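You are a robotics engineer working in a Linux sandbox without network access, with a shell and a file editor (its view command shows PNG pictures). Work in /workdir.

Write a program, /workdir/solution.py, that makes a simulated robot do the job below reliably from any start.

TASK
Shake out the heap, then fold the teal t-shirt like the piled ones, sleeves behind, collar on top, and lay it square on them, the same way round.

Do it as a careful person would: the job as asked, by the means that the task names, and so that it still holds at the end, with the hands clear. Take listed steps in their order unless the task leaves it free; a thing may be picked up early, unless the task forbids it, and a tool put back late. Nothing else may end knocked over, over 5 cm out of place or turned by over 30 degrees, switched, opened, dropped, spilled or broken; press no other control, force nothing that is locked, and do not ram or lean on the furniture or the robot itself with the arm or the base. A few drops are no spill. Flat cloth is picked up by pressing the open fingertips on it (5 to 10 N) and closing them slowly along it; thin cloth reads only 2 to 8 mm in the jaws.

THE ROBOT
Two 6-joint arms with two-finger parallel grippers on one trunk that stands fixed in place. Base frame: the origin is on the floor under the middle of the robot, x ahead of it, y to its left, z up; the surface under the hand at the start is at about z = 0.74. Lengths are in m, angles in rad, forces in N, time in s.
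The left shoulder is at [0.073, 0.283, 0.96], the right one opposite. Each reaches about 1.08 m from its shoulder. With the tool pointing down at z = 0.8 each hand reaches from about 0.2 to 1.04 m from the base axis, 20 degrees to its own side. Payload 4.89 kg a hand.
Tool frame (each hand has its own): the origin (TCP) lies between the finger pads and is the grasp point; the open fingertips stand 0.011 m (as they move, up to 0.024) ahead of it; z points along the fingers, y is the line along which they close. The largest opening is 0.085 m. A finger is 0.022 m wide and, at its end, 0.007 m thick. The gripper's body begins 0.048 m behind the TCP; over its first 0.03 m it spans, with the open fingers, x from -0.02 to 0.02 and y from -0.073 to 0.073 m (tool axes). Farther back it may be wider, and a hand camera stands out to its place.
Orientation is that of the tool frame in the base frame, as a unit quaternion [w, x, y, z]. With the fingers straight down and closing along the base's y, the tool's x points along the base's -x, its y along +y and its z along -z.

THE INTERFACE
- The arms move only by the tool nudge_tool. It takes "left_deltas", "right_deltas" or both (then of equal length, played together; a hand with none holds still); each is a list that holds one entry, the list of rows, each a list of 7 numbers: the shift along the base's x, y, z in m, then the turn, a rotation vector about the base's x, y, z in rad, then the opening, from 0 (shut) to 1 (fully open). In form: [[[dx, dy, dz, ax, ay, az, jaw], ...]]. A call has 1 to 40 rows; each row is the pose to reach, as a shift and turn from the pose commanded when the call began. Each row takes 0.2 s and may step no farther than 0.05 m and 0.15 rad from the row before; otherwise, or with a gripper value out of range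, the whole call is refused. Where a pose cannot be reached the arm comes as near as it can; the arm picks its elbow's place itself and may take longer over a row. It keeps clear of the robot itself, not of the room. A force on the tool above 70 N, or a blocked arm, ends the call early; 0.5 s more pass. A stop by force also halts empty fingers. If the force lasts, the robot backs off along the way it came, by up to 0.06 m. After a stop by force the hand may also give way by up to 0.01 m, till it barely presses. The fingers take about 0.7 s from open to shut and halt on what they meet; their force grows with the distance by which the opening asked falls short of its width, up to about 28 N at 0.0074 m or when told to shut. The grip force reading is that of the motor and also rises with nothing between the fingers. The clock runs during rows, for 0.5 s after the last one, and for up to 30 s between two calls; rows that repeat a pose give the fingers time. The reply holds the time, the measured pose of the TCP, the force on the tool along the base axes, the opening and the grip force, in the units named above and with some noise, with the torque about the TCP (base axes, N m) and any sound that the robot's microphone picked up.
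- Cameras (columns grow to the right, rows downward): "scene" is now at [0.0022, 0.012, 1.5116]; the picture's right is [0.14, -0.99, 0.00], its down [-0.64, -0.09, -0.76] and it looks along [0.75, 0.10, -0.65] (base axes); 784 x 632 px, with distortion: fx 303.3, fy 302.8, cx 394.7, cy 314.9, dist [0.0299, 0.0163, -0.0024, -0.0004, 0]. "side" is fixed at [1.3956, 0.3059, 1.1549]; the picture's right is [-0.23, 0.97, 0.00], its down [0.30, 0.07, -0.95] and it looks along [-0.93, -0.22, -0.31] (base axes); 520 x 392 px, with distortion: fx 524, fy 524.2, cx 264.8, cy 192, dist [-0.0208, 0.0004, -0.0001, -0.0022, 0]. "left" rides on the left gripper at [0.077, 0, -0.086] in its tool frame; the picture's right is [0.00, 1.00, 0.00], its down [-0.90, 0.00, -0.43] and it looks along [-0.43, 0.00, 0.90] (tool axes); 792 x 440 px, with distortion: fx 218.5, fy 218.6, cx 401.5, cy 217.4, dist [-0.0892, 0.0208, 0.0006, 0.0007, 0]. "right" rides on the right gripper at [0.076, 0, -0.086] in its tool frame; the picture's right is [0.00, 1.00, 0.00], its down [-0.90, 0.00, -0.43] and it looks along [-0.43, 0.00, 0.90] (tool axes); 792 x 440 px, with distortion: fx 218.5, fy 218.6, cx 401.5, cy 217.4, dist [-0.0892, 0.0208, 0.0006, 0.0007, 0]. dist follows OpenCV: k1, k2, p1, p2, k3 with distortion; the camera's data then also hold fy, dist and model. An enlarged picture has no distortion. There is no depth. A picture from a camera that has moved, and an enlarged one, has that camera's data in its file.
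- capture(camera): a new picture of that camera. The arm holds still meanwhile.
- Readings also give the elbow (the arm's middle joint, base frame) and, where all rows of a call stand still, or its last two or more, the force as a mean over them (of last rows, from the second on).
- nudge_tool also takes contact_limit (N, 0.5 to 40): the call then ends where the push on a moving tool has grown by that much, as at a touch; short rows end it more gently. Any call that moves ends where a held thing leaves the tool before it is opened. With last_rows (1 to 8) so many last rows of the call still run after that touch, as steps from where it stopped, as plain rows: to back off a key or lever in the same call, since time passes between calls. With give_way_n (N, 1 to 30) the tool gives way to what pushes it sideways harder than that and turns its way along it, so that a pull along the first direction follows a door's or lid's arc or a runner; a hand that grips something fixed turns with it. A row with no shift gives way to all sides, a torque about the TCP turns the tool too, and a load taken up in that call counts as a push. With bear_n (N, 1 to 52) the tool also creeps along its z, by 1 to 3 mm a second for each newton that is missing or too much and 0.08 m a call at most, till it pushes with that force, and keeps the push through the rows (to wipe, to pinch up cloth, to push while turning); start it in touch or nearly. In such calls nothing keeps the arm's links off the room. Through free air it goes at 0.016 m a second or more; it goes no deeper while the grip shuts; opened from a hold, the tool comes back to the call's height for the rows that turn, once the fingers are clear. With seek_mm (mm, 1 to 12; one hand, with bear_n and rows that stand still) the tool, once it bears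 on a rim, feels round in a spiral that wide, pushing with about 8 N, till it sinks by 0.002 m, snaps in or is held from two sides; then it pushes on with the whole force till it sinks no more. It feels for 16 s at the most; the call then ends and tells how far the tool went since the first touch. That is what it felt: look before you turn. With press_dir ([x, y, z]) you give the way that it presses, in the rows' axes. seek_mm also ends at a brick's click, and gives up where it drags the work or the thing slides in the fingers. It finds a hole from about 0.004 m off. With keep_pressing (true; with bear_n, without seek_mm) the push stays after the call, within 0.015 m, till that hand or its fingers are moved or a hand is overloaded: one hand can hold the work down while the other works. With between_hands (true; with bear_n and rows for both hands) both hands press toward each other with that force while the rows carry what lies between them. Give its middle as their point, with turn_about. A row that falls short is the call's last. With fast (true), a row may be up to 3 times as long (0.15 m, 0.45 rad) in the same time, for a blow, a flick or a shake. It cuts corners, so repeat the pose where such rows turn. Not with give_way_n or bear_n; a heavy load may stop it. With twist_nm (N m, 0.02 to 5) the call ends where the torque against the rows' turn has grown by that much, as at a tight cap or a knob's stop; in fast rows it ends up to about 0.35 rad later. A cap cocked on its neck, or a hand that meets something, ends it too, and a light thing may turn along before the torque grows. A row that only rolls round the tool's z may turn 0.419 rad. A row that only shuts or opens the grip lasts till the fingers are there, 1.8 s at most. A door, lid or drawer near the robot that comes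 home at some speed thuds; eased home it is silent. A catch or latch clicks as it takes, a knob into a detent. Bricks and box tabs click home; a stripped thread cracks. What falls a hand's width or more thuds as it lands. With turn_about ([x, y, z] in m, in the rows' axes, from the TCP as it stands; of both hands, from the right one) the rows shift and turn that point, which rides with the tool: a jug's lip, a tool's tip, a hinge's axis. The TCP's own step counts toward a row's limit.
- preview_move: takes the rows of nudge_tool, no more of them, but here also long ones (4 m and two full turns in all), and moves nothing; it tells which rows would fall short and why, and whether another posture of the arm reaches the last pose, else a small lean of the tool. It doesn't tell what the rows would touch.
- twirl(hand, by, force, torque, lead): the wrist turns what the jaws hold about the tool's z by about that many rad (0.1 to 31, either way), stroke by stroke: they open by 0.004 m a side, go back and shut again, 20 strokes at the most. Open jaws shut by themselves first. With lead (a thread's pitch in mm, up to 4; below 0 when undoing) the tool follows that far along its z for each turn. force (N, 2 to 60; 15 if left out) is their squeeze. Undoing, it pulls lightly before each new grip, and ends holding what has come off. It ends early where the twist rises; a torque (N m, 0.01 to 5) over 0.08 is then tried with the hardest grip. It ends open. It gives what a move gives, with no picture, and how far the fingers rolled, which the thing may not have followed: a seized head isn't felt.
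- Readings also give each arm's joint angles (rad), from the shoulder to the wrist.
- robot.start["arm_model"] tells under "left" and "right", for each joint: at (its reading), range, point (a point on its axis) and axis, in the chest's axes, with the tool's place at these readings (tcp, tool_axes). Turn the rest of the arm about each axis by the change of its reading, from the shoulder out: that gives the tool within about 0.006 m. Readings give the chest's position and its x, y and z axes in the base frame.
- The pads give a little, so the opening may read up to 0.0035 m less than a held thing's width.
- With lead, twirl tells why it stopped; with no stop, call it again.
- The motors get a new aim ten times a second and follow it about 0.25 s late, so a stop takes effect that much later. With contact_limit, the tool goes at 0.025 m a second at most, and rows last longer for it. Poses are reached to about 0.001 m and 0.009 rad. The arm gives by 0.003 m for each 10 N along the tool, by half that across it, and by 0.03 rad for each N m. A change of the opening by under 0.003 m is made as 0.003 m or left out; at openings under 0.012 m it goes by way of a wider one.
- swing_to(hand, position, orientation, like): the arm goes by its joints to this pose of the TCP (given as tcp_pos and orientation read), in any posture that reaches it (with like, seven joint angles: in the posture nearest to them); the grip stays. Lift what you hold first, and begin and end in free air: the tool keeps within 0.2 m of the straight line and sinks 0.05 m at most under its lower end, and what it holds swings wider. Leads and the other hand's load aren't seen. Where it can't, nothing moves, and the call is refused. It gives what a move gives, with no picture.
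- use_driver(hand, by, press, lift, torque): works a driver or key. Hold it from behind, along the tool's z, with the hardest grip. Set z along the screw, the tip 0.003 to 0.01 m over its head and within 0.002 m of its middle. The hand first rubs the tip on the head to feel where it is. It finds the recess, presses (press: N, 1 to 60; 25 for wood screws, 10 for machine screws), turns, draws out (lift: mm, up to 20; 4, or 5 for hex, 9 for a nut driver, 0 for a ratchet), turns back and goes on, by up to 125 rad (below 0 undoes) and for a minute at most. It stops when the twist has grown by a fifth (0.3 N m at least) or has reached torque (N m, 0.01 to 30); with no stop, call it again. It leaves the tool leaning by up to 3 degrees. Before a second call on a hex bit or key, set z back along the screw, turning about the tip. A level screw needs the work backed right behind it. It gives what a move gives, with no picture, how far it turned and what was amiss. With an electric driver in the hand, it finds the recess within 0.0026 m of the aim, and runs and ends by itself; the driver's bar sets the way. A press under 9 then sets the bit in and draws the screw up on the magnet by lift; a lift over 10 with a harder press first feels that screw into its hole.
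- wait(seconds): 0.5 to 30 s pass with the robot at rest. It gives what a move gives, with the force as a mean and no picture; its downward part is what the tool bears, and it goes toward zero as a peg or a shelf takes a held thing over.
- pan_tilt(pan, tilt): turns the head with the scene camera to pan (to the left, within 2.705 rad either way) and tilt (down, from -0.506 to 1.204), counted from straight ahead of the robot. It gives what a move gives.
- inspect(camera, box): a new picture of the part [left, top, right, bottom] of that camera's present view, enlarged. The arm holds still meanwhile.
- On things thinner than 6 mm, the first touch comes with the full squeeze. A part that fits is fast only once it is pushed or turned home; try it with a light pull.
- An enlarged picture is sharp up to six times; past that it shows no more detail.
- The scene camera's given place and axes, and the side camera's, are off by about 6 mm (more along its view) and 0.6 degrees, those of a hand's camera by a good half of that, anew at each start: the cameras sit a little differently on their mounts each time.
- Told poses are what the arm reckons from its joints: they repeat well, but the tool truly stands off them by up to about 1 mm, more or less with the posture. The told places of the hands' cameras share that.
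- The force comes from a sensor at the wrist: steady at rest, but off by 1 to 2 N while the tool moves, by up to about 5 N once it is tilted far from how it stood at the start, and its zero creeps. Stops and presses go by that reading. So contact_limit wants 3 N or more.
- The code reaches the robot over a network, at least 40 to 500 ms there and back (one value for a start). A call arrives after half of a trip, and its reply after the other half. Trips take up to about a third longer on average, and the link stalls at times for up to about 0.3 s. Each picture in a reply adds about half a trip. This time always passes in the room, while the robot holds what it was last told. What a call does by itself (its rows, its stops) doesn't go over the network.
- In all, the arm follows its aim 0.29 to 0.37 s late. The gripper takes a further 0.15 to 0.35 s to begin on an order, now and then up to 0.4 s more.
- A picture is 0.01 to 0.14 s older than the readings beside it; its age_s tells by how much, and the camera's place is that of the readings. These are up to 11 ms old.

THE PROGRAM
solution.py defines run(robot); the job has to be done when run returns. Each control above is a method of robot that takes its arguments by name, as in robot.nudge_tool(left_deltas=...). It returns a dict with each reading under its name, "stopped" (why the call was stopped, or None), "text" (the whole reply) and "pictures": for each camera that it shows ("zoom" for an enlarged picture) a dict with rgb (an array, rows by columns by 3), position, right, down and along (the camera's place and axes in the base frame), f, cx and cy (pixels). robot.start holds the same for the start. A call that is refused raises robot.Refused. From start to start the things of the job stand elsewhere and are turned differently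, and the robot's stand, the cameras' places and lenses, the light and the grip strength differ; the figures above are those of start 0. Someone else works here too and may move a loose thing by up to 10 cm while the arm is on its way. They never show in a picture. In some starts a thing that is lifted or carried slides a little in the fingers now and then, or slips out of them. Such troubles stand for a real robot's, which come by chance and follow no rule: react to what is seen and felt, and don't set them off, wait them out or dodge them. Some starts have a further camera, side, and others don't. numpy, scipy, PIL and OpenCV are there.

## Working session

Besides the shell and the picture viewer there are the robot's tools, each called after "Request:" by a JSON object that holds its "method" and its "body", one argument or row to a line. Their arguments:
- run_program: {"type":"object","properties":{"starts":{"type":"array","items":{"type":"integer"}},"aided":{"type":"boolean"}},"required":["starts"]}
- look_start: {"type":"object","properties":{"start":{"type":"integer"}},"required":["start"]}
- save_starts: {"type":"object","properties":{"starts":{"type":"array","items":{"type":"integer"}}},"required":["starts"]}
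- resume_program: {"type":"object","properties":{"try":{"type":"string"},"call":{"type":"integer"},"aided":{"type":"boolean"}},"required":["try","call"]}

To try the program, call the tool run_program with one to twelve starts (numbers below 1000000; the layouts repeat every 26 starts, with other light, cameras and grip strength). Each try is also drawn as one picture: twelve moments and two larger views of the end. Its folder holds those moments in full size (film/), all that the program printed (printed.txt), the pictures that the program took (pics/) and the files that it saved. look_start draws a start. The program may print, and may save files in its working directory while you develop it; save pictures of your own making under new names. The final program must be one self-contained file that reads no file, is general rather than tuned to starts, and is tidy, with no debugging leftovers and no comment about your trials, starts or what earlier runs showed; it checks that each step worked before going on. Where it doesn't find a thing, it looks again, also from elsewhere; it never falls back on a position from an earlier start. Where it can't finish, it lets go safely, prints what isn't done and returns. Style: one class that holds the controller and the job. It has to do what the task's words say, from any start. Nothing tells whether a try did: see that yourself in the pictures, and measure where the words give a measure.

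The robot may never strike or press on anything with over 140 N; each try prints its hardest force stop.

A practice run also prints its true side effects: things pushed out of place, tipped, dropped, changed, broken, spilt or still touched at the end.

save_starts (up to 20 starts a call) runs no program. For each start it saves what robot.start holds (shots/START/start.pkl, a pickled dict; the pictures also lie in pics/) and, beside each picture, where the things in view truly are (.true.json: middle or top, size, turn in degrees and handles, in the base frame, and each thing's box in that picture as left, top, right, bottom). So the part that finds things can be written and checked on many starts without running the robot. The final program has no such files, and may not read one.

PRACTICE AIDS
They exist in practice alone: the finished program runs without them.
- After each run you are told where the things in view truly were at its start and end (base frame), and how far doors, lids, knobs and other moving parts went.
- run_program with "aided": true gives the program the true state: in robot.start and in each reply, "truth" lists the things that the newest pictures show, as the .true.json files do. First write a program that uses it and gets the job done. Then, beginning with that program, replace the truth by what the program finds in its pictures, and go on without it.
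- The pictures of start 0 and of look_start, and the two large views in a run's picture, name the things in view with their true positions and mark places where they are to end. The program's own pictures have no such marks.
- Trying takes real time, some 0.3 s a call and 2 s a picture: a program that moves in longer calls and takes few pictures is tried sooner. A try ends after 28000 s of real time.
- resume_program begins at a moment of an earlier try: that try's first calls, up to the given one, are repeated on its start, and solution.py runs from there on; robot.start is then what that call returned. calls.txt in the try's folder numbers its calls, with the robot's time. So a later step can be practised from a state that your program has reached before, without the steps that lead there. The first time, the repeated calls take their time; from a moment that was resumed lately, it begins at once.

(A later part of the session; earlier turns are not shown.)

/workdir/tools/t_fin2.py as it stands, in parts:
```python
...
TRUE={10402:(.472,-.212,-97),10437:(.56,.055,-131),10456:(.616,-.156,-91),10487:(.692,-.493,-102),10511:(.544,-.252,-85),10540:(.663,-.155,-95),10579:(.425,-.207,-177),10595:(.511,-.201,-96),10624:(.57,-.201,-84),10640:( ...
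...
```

Request:
{"method": "run_program", "body": {
  "starts": [13023,13034,13066,13093,13122,13150,13180,13183,13213,13251,13279,13298]
}}

```text
start 13023: the program ran to its end; ended at 1156 s after 567 calls; force stops 0; side effects: none; picture: runs/024_start13023/film.png
truly, at the start (base frame, m): teal t-shirt middle [0.72, -0.407, 0.775], its own corners (two of the hem, then the upper outer ends) [[0.753, -0.334, 0.742], [0.744, -0.416, 0.741], [0.621, -0.389, 0.741], [0.81, -0.377, 0.743]], the middle of its top edge [0.638, -0.476, 0.742], 18% lying open; folded teal t-shirt middle [0.425, -0.207, 0.771], turned -177.0 degrees; folded teal t-shirt middle [0.431, -0.217, 0.75], turned -180.0 degrees
truly, at the end (base frame, m): teal t-shirt middle [0.432, -0.198, 0.793], its own corners (two of the hem, then the upper outer ends) [[0.503, -0.307, 0.789], [0.368, -0.303, 0.791], [0.43, -0.264, 0.788], [0.408, -0.265, 0.795]], the middle of its top edge [0.417, -0.322, 0.782], 30% lying open; folded teal t-shirt middle [0.424, -0.199, 0.771], turned -177.0 degrees; folded teal t-shirt middle [0.431, -0.217, 0.75], turned -180.0 degrees
Not done: the t-shirt lies folded on the pile, but not neatly, and the time is up.

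start 13034: the program ran to its end; ended at 139 s after 68 calls; force stops 0; side effects: none; picture: runs/024_start13034/film.png
truly, at the start (base frame, m): teal t-shirt middle [0.772, -0.028, 0.775], its own corners (two of the hem, then the upper outer ends) [[0.692, -0.032, 0.742], [0.768, -0.003, 0.741], [0.801, -0.124, 0.741], [0.704, 0.038, 0.743]], the middle of its top edge [0.87, -0.069, 0.742], 18% lying open; folded teal t-shirt middle [0.603, -0.318, 0.771], turned -95.0 degrees; folded teal t-shirt middle [0.612, -0.32, 0.75], turned -97.0 degrees
truly, at the end (base frame, m): teal t-shirt middle [0.595, -0.321, 0.794], its own corners (two of the hem, then the upper outer ends) [[0.705, -0.232, 0.791], [0.691, -0.397, 0.786], [0.668, -0.317, 0.794], [0.647, -0.342, 0.791]], the middle of its top edge [0.72, -0.322, 0.783], 30% lying open; folded teal t-shirt middle [0.603, -0.318, 0.771], turned -95.0 degrees; folded teal t-shirt middle [0.612, -0.32, 0.75], turned -97.0 degrees
The t-shirt is shaken out, folded and lies on the pile.

start 13066: the program ran to its end; ended at 140 s after 68 calls; force stops 0; side effects: none; picture: runs/024_start13066/film.png
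truly, at the start (base frame, m): teal t-shirt middle [0.77, 0.038, 0.775], its own corners (two of the hem, then the upper outer ends) [[0.69, 0.027, 0.742], [0.764, 0.063, 0.741], [0.807, -0.055, 0.741], [0.696, 0.098, 0.743]], the middle of its top edge [0.871, 0.006, 0.742], 18% lying open; folded teal t-shirt middle [0.58, -0.268, 0.771], turned -89.0 degrees; folded teal t-shirt middle [0.589, -0.264, 0.75], turned -92.0 degrees
truly, at the end (base frame, m): teal t-shirt middle [0.571, -0.267, 0.797], its own corners (two of the hem, then the upper outer ends) [[0.644, -0.161, 0.79], [0.651, -0.323, 0.79], [0.63, -0.22, 0.804], [0.617, -0.312, 0.81]], the middle of its top edge [0.691, -0.263, 0.785], 28% lying open; folded teal t-shirt middle [0.58, -0.268, 0.771], turned -89.0 degrees; folded teal t-shirt middle [0.589, -0.264, 0.75], turned -92.0 degrees
The t-shirt is shaken out, folded and lies on the pile.

start 13093: the program ran to its end; ended at 123 s after 68 calls; force stops 0; side effects: none; picture: runs/024_start13093/film.png
truly, at the start (base frame, m): teal t-shirt middle [0.732, -0.02, 0.775], its own corners (two of the hem, then the upper outer ends) [[0.652, -0.023, 0.742], [0.728, 0.006, 0.741], [0.761, -0.115, 0.741], [0.664, 0.046, 0.743]], the middle of its top edge [0.83, -0.06, 0.742], 18% lying open; folded teal t-shirt middle [0.513, -0.317, 0.771], turned -91.0 degrees; folded teal t-shirt middle [0.521, -0.315, 0.75], turned -94.0 degrees
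truly, at the end (base frame, m): teal t-shirt middle [0.509, -0.319, 0.793], its own corners (two of the hem, then the upper outer ends) [[0.613, -0.2, 0.784], [0.602, -0.377, 0.786], [0.588, -0.295, 0.797], [0.559, -0.295, 0.79]], the middle of its top edge [0.638, -0.324, 0.781], 30% lying open; folded teal t-shirt middle [0.512, -0.317, 0.771], turned -91.0 degrees; folded teal t-shirt middle [0.521, -0.315, 0.75], turned -94.0 degrees
The t-shirt is shaken out, folded and lies on the pile.

start 13122: the program ran to its end; ended at 204 s after 117 calls; force stops 0; side effects: none; picture: runs/024_start13122/film.png
truly, at the start (base frame, m): teal t-shirt middle [0.728, 0.027, 0.775], its own corners (two of the hem, then the upper outer ends) [[0.648, 0.014, 0.742], [0.721, 0.051, 0.741], [0.767, -0.065, 0.741], [0.652, 0.085, 0.743]], the middle of its top edge [0.83, -0.002, 0.742], 18% lying open; folded teal t-shirt middle [0.56, -0.256, 0.771], turned -84.0 degrees; folded teal t-shirt middle [0.572, -0.247, 0.75], turned -87.0 degrees
truly, at the end (base frame, m): teal t-shirt middle [0.555, -0.262, 0.794], its own corners (two of the hem, then the upper outer ends) [[0.64, -0.164, 0.793], [0.658, -0.307, 0.786], [0.626, -0.243, 0.788], [0.611, -0.219, 0.79]], the middle of its top edge [0.683, -0.246, 0.779], 31% lying open; folded teal t-shirt middle [0.559, -0.256, 0.771], turned -85.0 degrees; folded teal t-shirt middle [0.572, -0.247, 0.75], turned -87.0 degrees
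The t-shirt is shaken out, folded and lies on the pile.

start 13150: the program ran to its end; ended at 555 s after 238 calls; force stops 0; side effects: none; picture: runs/024_start13150/film.png
truly, at the start (base frame, m): teal t-shirt middle [0.74, -0.085, 0.775], its own corners (two of the hem, then the upper outer ends) [[0.664, -0.061, 0.742], [0.746, -0.06, 0.741], [0.734, -0.184, 0.741], [0.699, 0.001, 0.743]], the middle of its top edge [0.819, -0.157, 0.742], 18% lying open; folded teal t-shirt middle [0.564, -0.357, 0.771], turned -82.0 degrees; folded teal t-shirt middle [0.576, -0.346, 0.75], turned -85.0 degrees
truly, at the end (base frame, m): teal t-shirt middle [0.56, -0.365, 0.794], its own corners (two of the hem, then the upper outer ends) [[0.617, -0.25, 0.783], [0.663, -0.435, 0.788], [0.619, -0.313, 0.8], [0.601, -0.365, 0.796]], the middle of its top edge [0.68, -0.326, 0.781], 29% lying open; folded teal t-shirt middle [0.564, -0.357, 0.771], turned -82.0 degrees; folded teal t-shirt middle [0.576, -0.346, 0.75], turned -85.0 degrees
The t-shirt is shaken out, folded and lies on the pile.

start 13180: the program ran to its end; ended at 125 s after 70 calls; force stops 0; side effects: none; picture: runs/024_start13180/film.png
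truly, at the start (base frame, m): teal t-shirt middle [0.617, 0.076, 0.775], its own corners (two of the hem, then the upper outer ends) [[0.542, 0.106, 0.742], [0.624, 0.101, 0.741], [0.604, -0.023, 0.741], [0.582, 0.164, 0.743]], the middle of its top edge [0.69, -0.001, 0.742], 18% lying open; folded teal t-shirt middle [0.522, -0.213, 0.771], turned -94.0 degrees; folded teal t-shirt middle [0.532, -0.214, 0.75], turned -96.0 degrees
truly, at the end (base frame, m): teal t-shirt middle [0.513, -0.216, 0.793], its own corners (two of the hem, then the upper outer ends) [[0.622, -0.153, 0.796], [0.602, -0.277, 0.786], [0.586, -0.192, 0.787], [0.57, -0.245, 0.798]], the middle of its top edge [0.641, -0.214, 0.781], 30% lying open; folded teal t-shirt middle [0.52, -0.213, 0.771], turned -94.0 degrees; folded teal t-shirt middle [0.53, -0.214, 0.75], turned -96.0 degrees
The t-shirt is shaken out, folded and lies on the pile.

start 13183: the program ran to its end; ended at 157 s after 77 calls; force stops 0; side effects: none; picture: runs/024_start13183/film.png
truly, at the start (base frame, m): teal t-shirt middle [0.8, 0.008, 0.775], its own corners (two of the hem, then the upper outer ends) [[0.736, 0.056, 0.742], [0.813, 0.03, 0.741], [0.762, -0.084, 0.741], [0.789, 0.102, 0.743]], the middle of its top edge [0.851, -0.085, 0.742], 18% lying open; folded teal t-shirt middle [0.499, -0.09, 0.771], turned -135.0 degrees; folded teal t-shirt middle [0.507, -0.095, 0.75], turned -138.0 degrees
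truly, at the end (base frame, m): teal t-shirt middle [0.497, -0.086, 0.798], its own corners (two of the hem, then the upper outer ends) [[0.612, -0.111, 0.784], [0.515, -0.218, 0.789], [0.53, -0.119, 0.804], [0.53, -0.12, 0.807]], the middle of its top edge [0.588, -0.173, 0.779], 28% lying open; folded teal t-shirt middle [0.499, -0.09, 0.771], turned -136.0 degrees; folded teal t-shirt middle [0.507, -0.095, 0.75], turned -138.0 degrees
The t-shirt is shaken out, folded and lies on the pile.

start 13213: the program ran to its end; ended at 278 s after 119 calls; force stops 0; side effects: none; picture: runs/024_start13213/film.png
truly, at the start (base frame, m): teal t-shirt middle [0.584, 0.431, 0.775], its own corners (two of the hem, then the upper outer ends) [[0.504, 0.435, 0.742], [0.582, 0.457, 0.741], [0.604, 0.334, 0.741], [0.522, 0.503, 0.743]], the middle of its top edge [0.678, 0.382, 0.742], 18% lying open; folded teal t-shirt middle [0.411, 0.134, 0.771], turned -94.0 degrees; folded teal t-shirt middle [0.42, 0.133, 0.75], turned -96.0 degrees
truly, at the end (base frame, m): teal t-shirt middle [0.404, 0.132, 0.794], its own corners (two of the hem, then the upper outer ends) [[0.486, 0.198, 0.793], [0.492, 0.061, 0.786], [0.472, 0.152, 0.794], [0.467, 0.128, 0.79]], the middle of its top edge [0.535, 0.125, 0.777], 31% lying open; folded teal t-shirt middle [0.41, 0.134, 0.771], turned -94.0 degrees; folded teal t-shirt middle [0.42, 0.133, 0.75], turned -96.0 degrees
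The t-shirt is shaken out, folded and lies on the pile.

start 13251: the program ran to its end; ended at 244 s after 122 calls; force stops 0; side effects: none; picture: runs/024_start13251/film.png
truly, at the start (base frame, m): teal t-shirt middle [0.851, 0.168, 0.775], its own corners (two of the hem, then the upper outer ends) [[0.789, 0.22, 0.742], [0.865, 0.189, 0.741], [0.806, 0.078, 0.741], [0.846, 0.263, 0.743]], the middle of its top edge [0.895, 0.071, 0.742], 18% lying open; folded teal t-shirt middle [0.567, 0.131, 0.771], turned -137.0 degrees; folded teal t-shirt middle [0.575, 0.126, 0.75], turned -139.0 degrees
truly, at the end (base frame, m): teal t-shirt middle [0.571, 0.136, 0.795], its own corners (two of the hem, then the upper outer ends) [[0.696, 0.101, 0.787], [0.596, 0.04, 0.787], [0.623, 0.091, 0.79], [0.62, 0.079, 0.807]], the middle of its top edge [0.651, 0.04, 0.774], 29% lying open; folded teal t-shirt middle [0.567, 0.131, 0.771], turned -137.0 degrees; folded teal t-shirt middle [0.575, 0.126, 0.75], turned -139.0 degrees
The t-shirt is shaken out, folded and lies on the pile.

start 13279: the program ran to its end; ended at 307 s after 144 calls; force stops 0; side effects: none; picture: runs/024_start13279/film.png
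truly, at the start (base frame, m): teal t-shirt middle [0.775, 0.027, 0.775], its own corners (two of the hem, then the upper outer ends) [[0.696, 0.019, 0.742], [0.771, 0.052, 0.741], [0.808, -0.068, 0.741], [0.704, 0.09, 0.743]], the middle of its top edge [0.875, -0.009, 0.742], 18% lying open; folded teal t-shirt middle [0.568, -0.271, 0.771], turned -89.0 degrees; folded teal t-shirt middle [0.576, -0.267, 0.75], turned -92.0 degrees
truly, at the end (base frame, m): teal t-shirt middle [0.561, -0.271, 0.795], its own corners (two of the hem, then the upper outer ends) [[0.666, -0.192, 0.789], [0.663, -0.333, 0.79], [0.614, -0.242, 0.799], [0.628, -0.272, 0.793]], the middle of its top edge [0.685, -0.278, 0.783], 29% lying open; folded teal t-shirt middle [0.567, -0.271, 0.771], turned -89.0 degrees; folded teal t-shirt middle [0.576, -0.267, 0.75], turned -92.0 degrees
The t-shirt is shaken out, folded and lies on the pile.

start 13298: the program ran to its end; ended at 126 s after 68 calls; force stops 0; side effects: none; picture: runs/024_start13298/film.png
truly, at the start (base frame, m): teal t-shirt middle [0.675, 0.028, 0.775], its own corners (two of the hem, then the upper outer ends) [[0.595, 0.034, 0.742], [0.674, 0.054, 0.741], [0.693, -0.07, 0.741], [0.615, 0.102, 0.743]], the middle of its top edge [0.768, -0.023, 0.742], 18% lying open; folded teal t-shirt middle [0.532, -0.268, 0.771], turned -89.0 degrees; folded teal t-shirt middle [0.541, -0.264, 0.75], turned -92.0 degrees
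truly, at the end (base frame, m): teal t-shirt middle [0.522, -0.266, 0.795], its own corners (two of the hem, then the upper outer ends) [[0.616, -0.205, 0.793], [0.606, -0.32, 0.795], [0.587, -0.293, 0.798], [0.584, -0.274, 0.792]], the middle of its top edge [0.65, -0.266, 0.783], 30% lying open; folded teal t-shirt middle [0.532, -0.269, 0.771], turned -89.0 degrees; folded teal t-shirt middle [0.541, -0.264, 0.75], turned -92.0 degrees
The t-shirt is shaken out, folded and lies on the pile.
```

```bash
cd /workdir/tools; cat > true_more.py <<'E'
TRUE.update({13023:(.424,-.199,-177),13034:(.603,-.318,-95),13066:(.58,-.268,-89),13093:(.512,-.317,-91),13122:(.559,-.256,-85),13150:(.564,-.357,-82),13180:(.52,-.213,-94),13183:(.499,-.09,-136),13213:(.41,.134,-94),13251:(.567,.131,-137),13279:(.567,-.271,-89),13298:(.532,-.269,-89)})
E
python3 t_fin2.py 024; for r in ../runs/024_*; do echo $r $(grep -ci "left the tool" $r/calls.txt) $(grep -ci "thud" $r/calls.txt) $(grep -ci "refused" $r/calls.txt); done; head -5 ../runs/024_start13023/calls.txt; ls ../runs/024_start13023
```

```text
13023 over edges (collar,left),(fold,right) [[17, 13], [2, 8]] size-pile [19, 21] sticking 13
13034 over edges (collar,left),(fold,right) [[4, 6], [3, 14]] size-pile [7, 19] sticking 12
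13066 over edges (collar,left),(fold,right) [[2, 2], [0, -2]] size-pile [2, 0] sticking 9
13093 over edges (collar,left),(fold,right) [[10, 8], [-7, 12]] size-pile [3, 21] sticking 10
13122 over edges (collar,left),(fold,right) [[3, 4], [1, 17]] size-pile [4, 21] sticking 11
13150 over edges (collar,left),(fold,right) [[7, -7], [-3, 25]] size-pile [4, 18] sticking 10
13180 over edges (collar,left),(fold,right) [[-1, 4], [9, 8]] size-pile [9, 12] sticking 11
13183 over edges (collar,left),(fold,right) [[9, 2], [-6, 2]] size-pile [3, 4] sticking 12
13213 over edges (collar,left),(fold,right) [[1, 6], [7, 11]] size-pile [8, 18] sticking 8
13251 over edges (collar,left),(fold,right) [[8, 10], [-4, 3]] size-pile [5, 13] sticking 12
13279 over edges (collar,left),(fold,right) [[5, 7], [-2, 3]] size-pile [3, 10] sticking 7
13298 over edges (collar,left),(fold,right) [[5, 8], [8, 2]] size-pile [13, 10] sticking 10
(1296, 1728, 3)
../runs/024_start13023 0 0 0
../runs/024_start13034 0 0 0
../runs/024_start13066 0 0 0
../runs/024_start13093 0 0 0
../runs/024_start13122 0 0 0
../runs/024_start13150 0 0 0
../runs/024_start13180 0 0 0
../runs/024_start13183 0 0 0
../runs/024_start13213 0 0 0
../runs/024_start13251 0 0 0
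../runs/024_start13279 0 0 0
../runs/024_start13298 0 0 0
1 0.2 s capture
2 1.7 s nudge_tool
3 1.8 s capture
4 2.0 s capture
5 2.1 s capture
calls.txt
film
film.png
pics
printed.txt
solution.py
```

View /workdir/view/a.png

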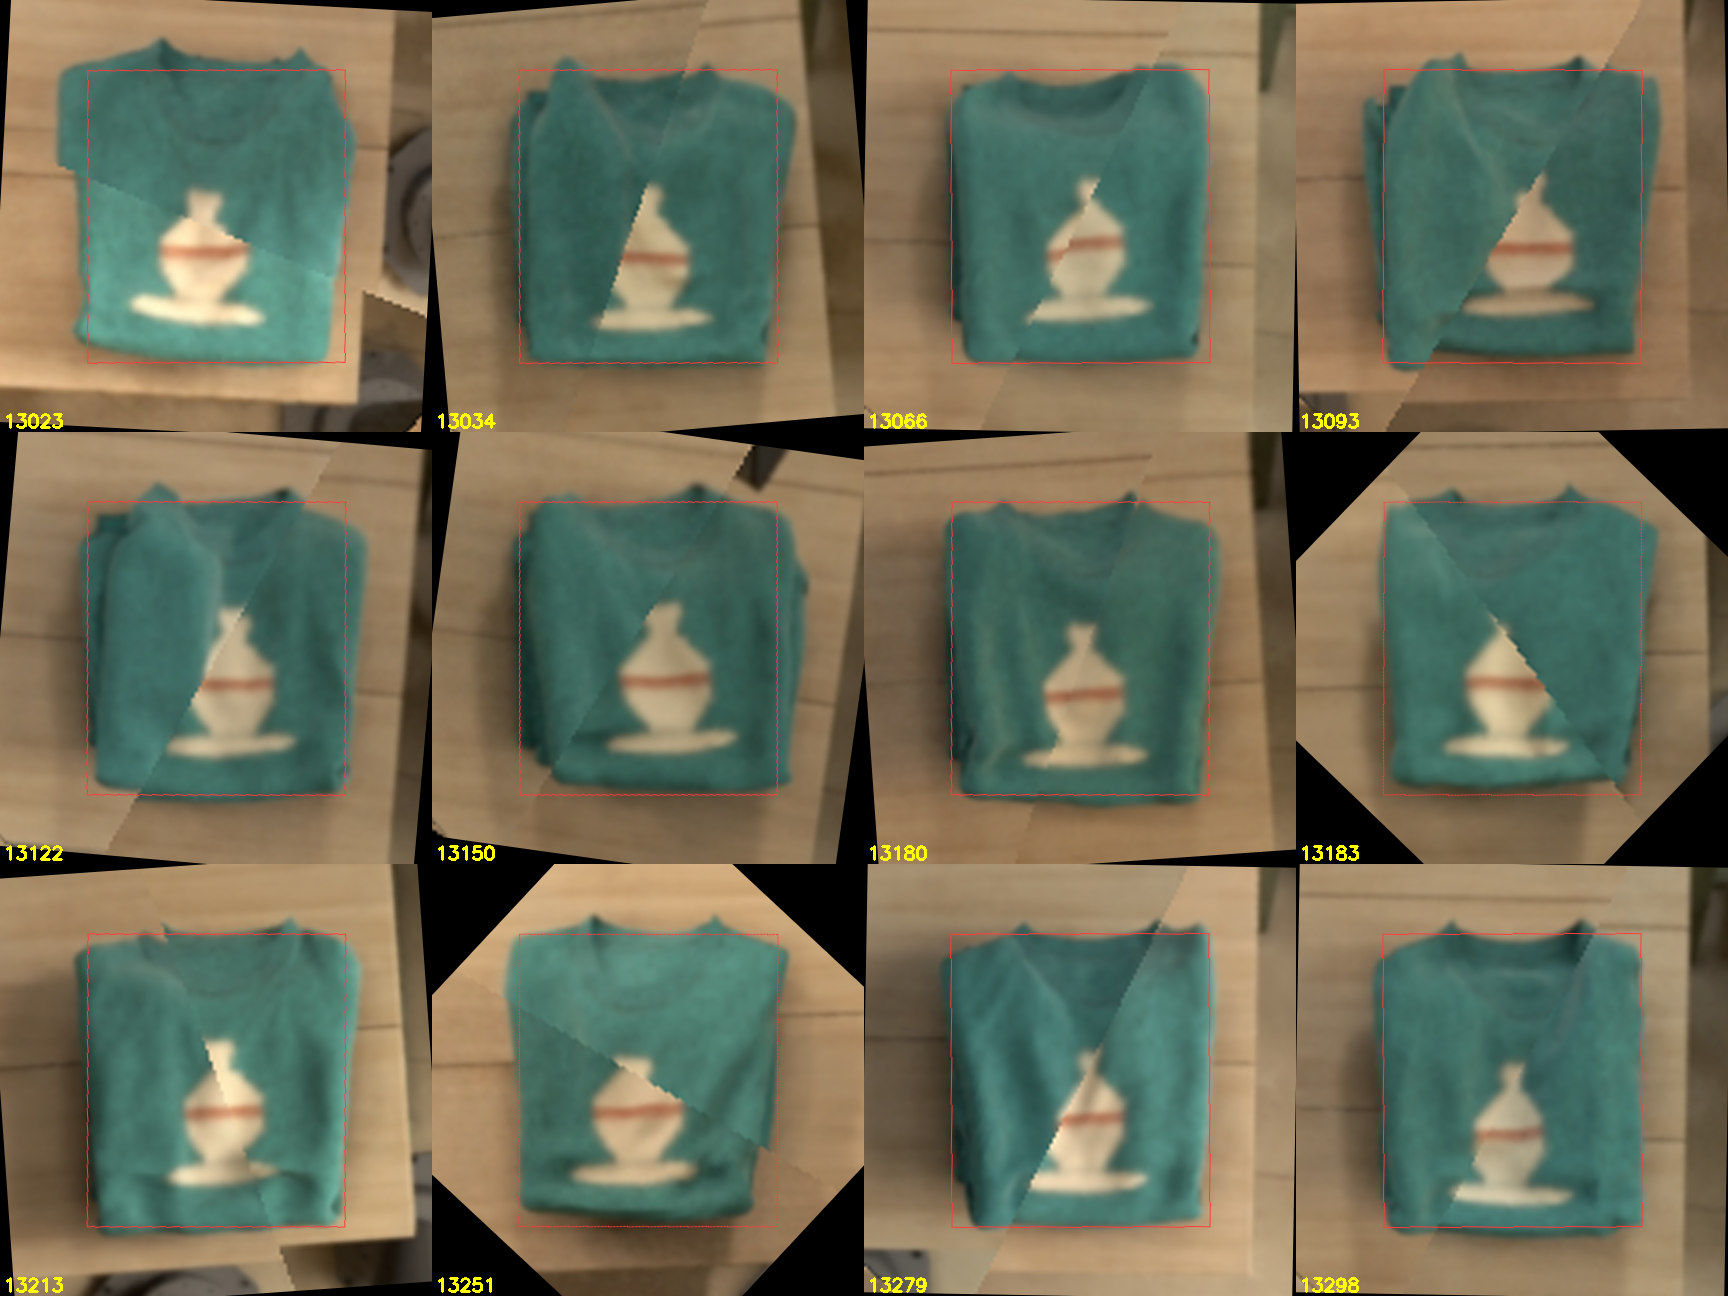

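View /workdir/runs/024_start13023/film.png

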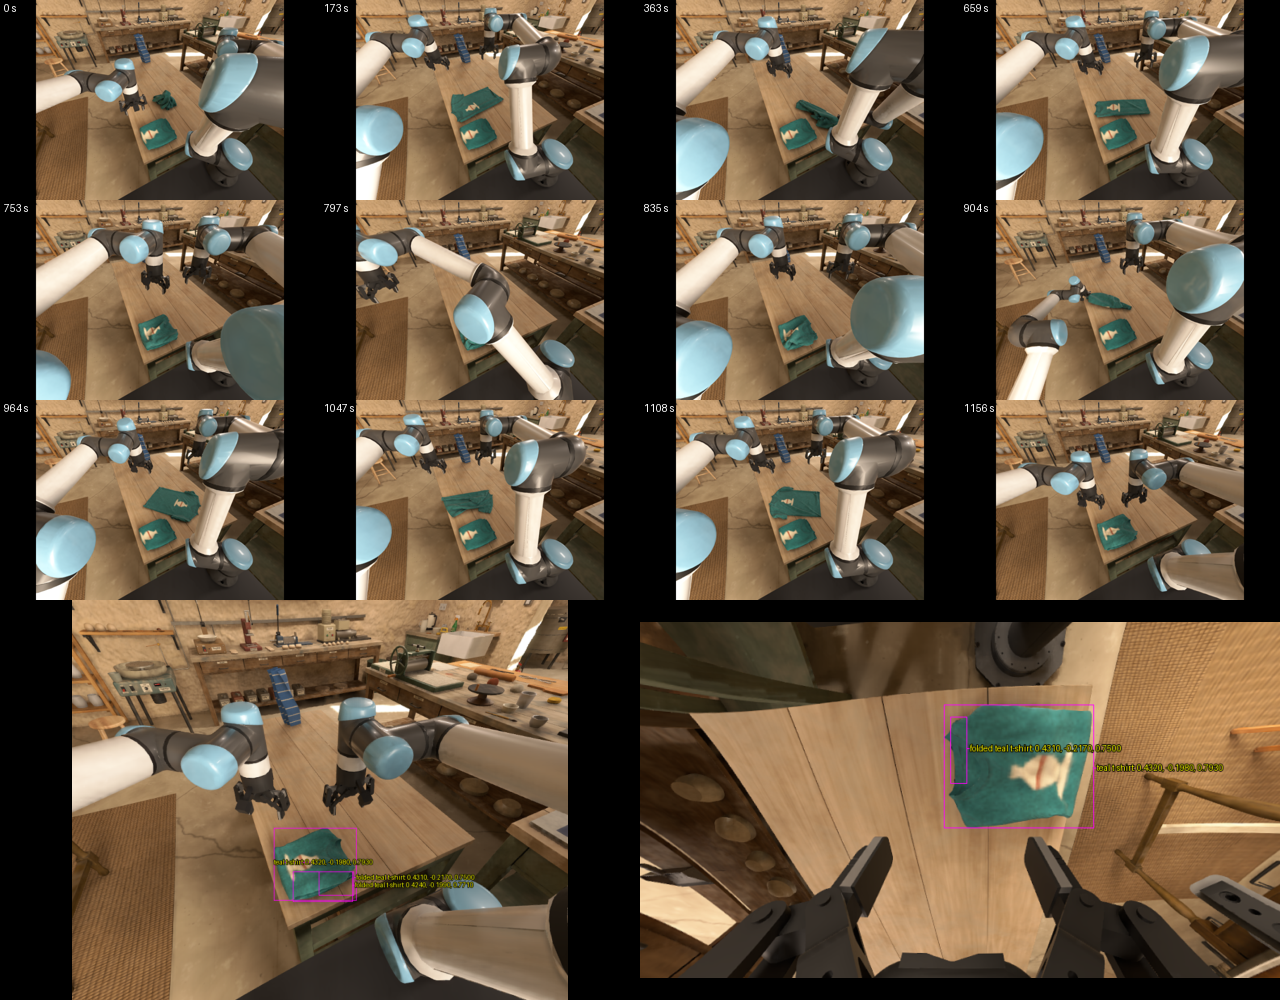

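View /workdir/runs/024_start13150/film.png

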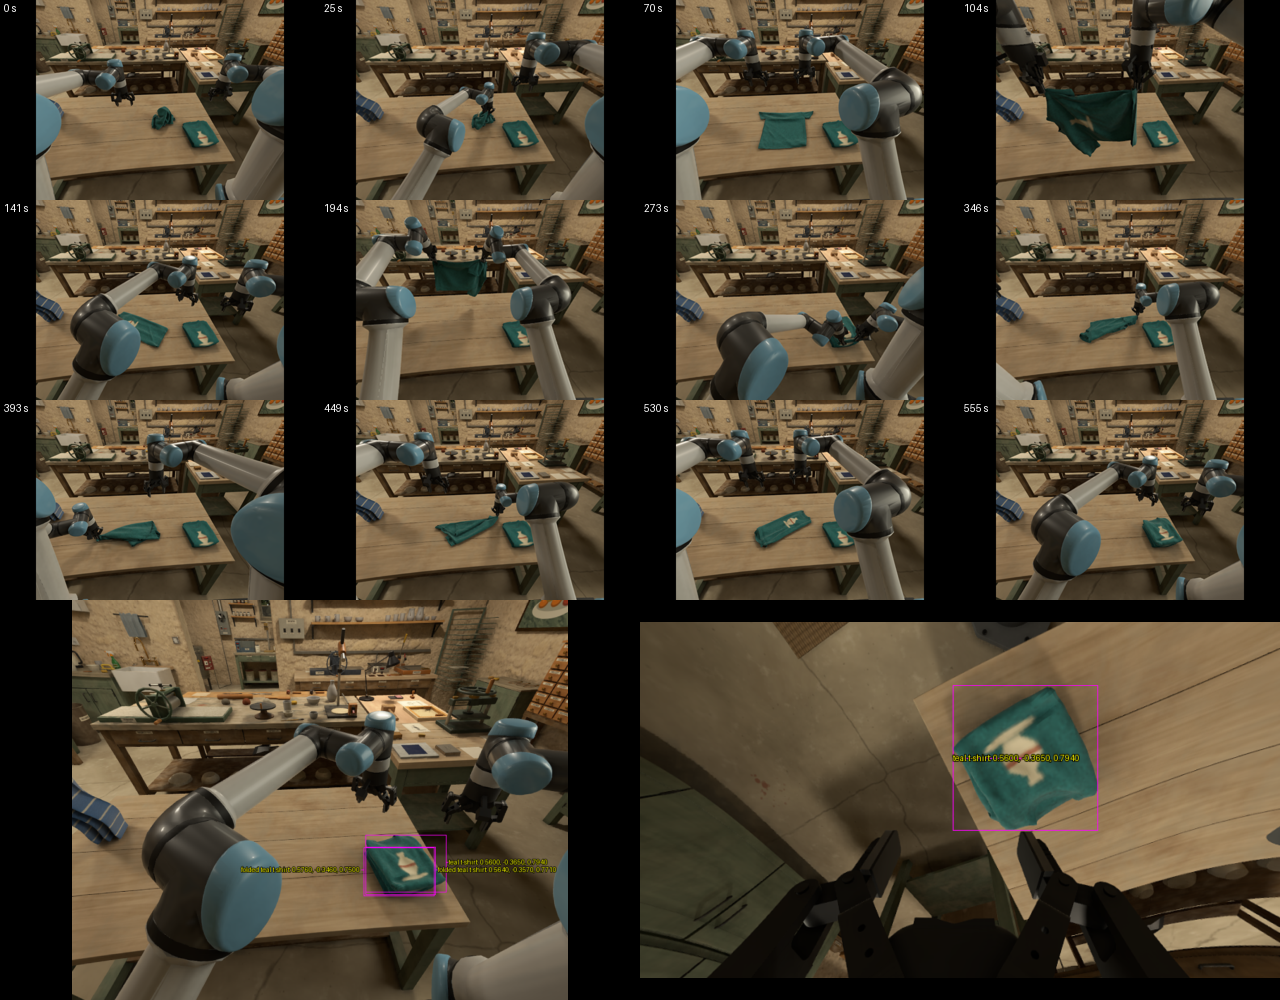

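```bash
cd /workdir; cmp solution.py runs/024_start13298/solution.py && echo "identical to the tried file"; grep -nE "open\(|pickle|truth|imwrite|savez|TODO|debug" solution.py | grep -v "plan_open\|is_open" ; grep -n "^class \|^def run\|print(" solution.py; wc -l solution.py
```

```text
identical to the tried file
90:class ShirtFolder:
1418:                    return print(outcome)
1424:        print(f"Not done: the t-shirt does not lie folded on the pile ({trouble if setbacks else 'the time is up'}).")
1427:def run(robot):
1428 solution.py
```

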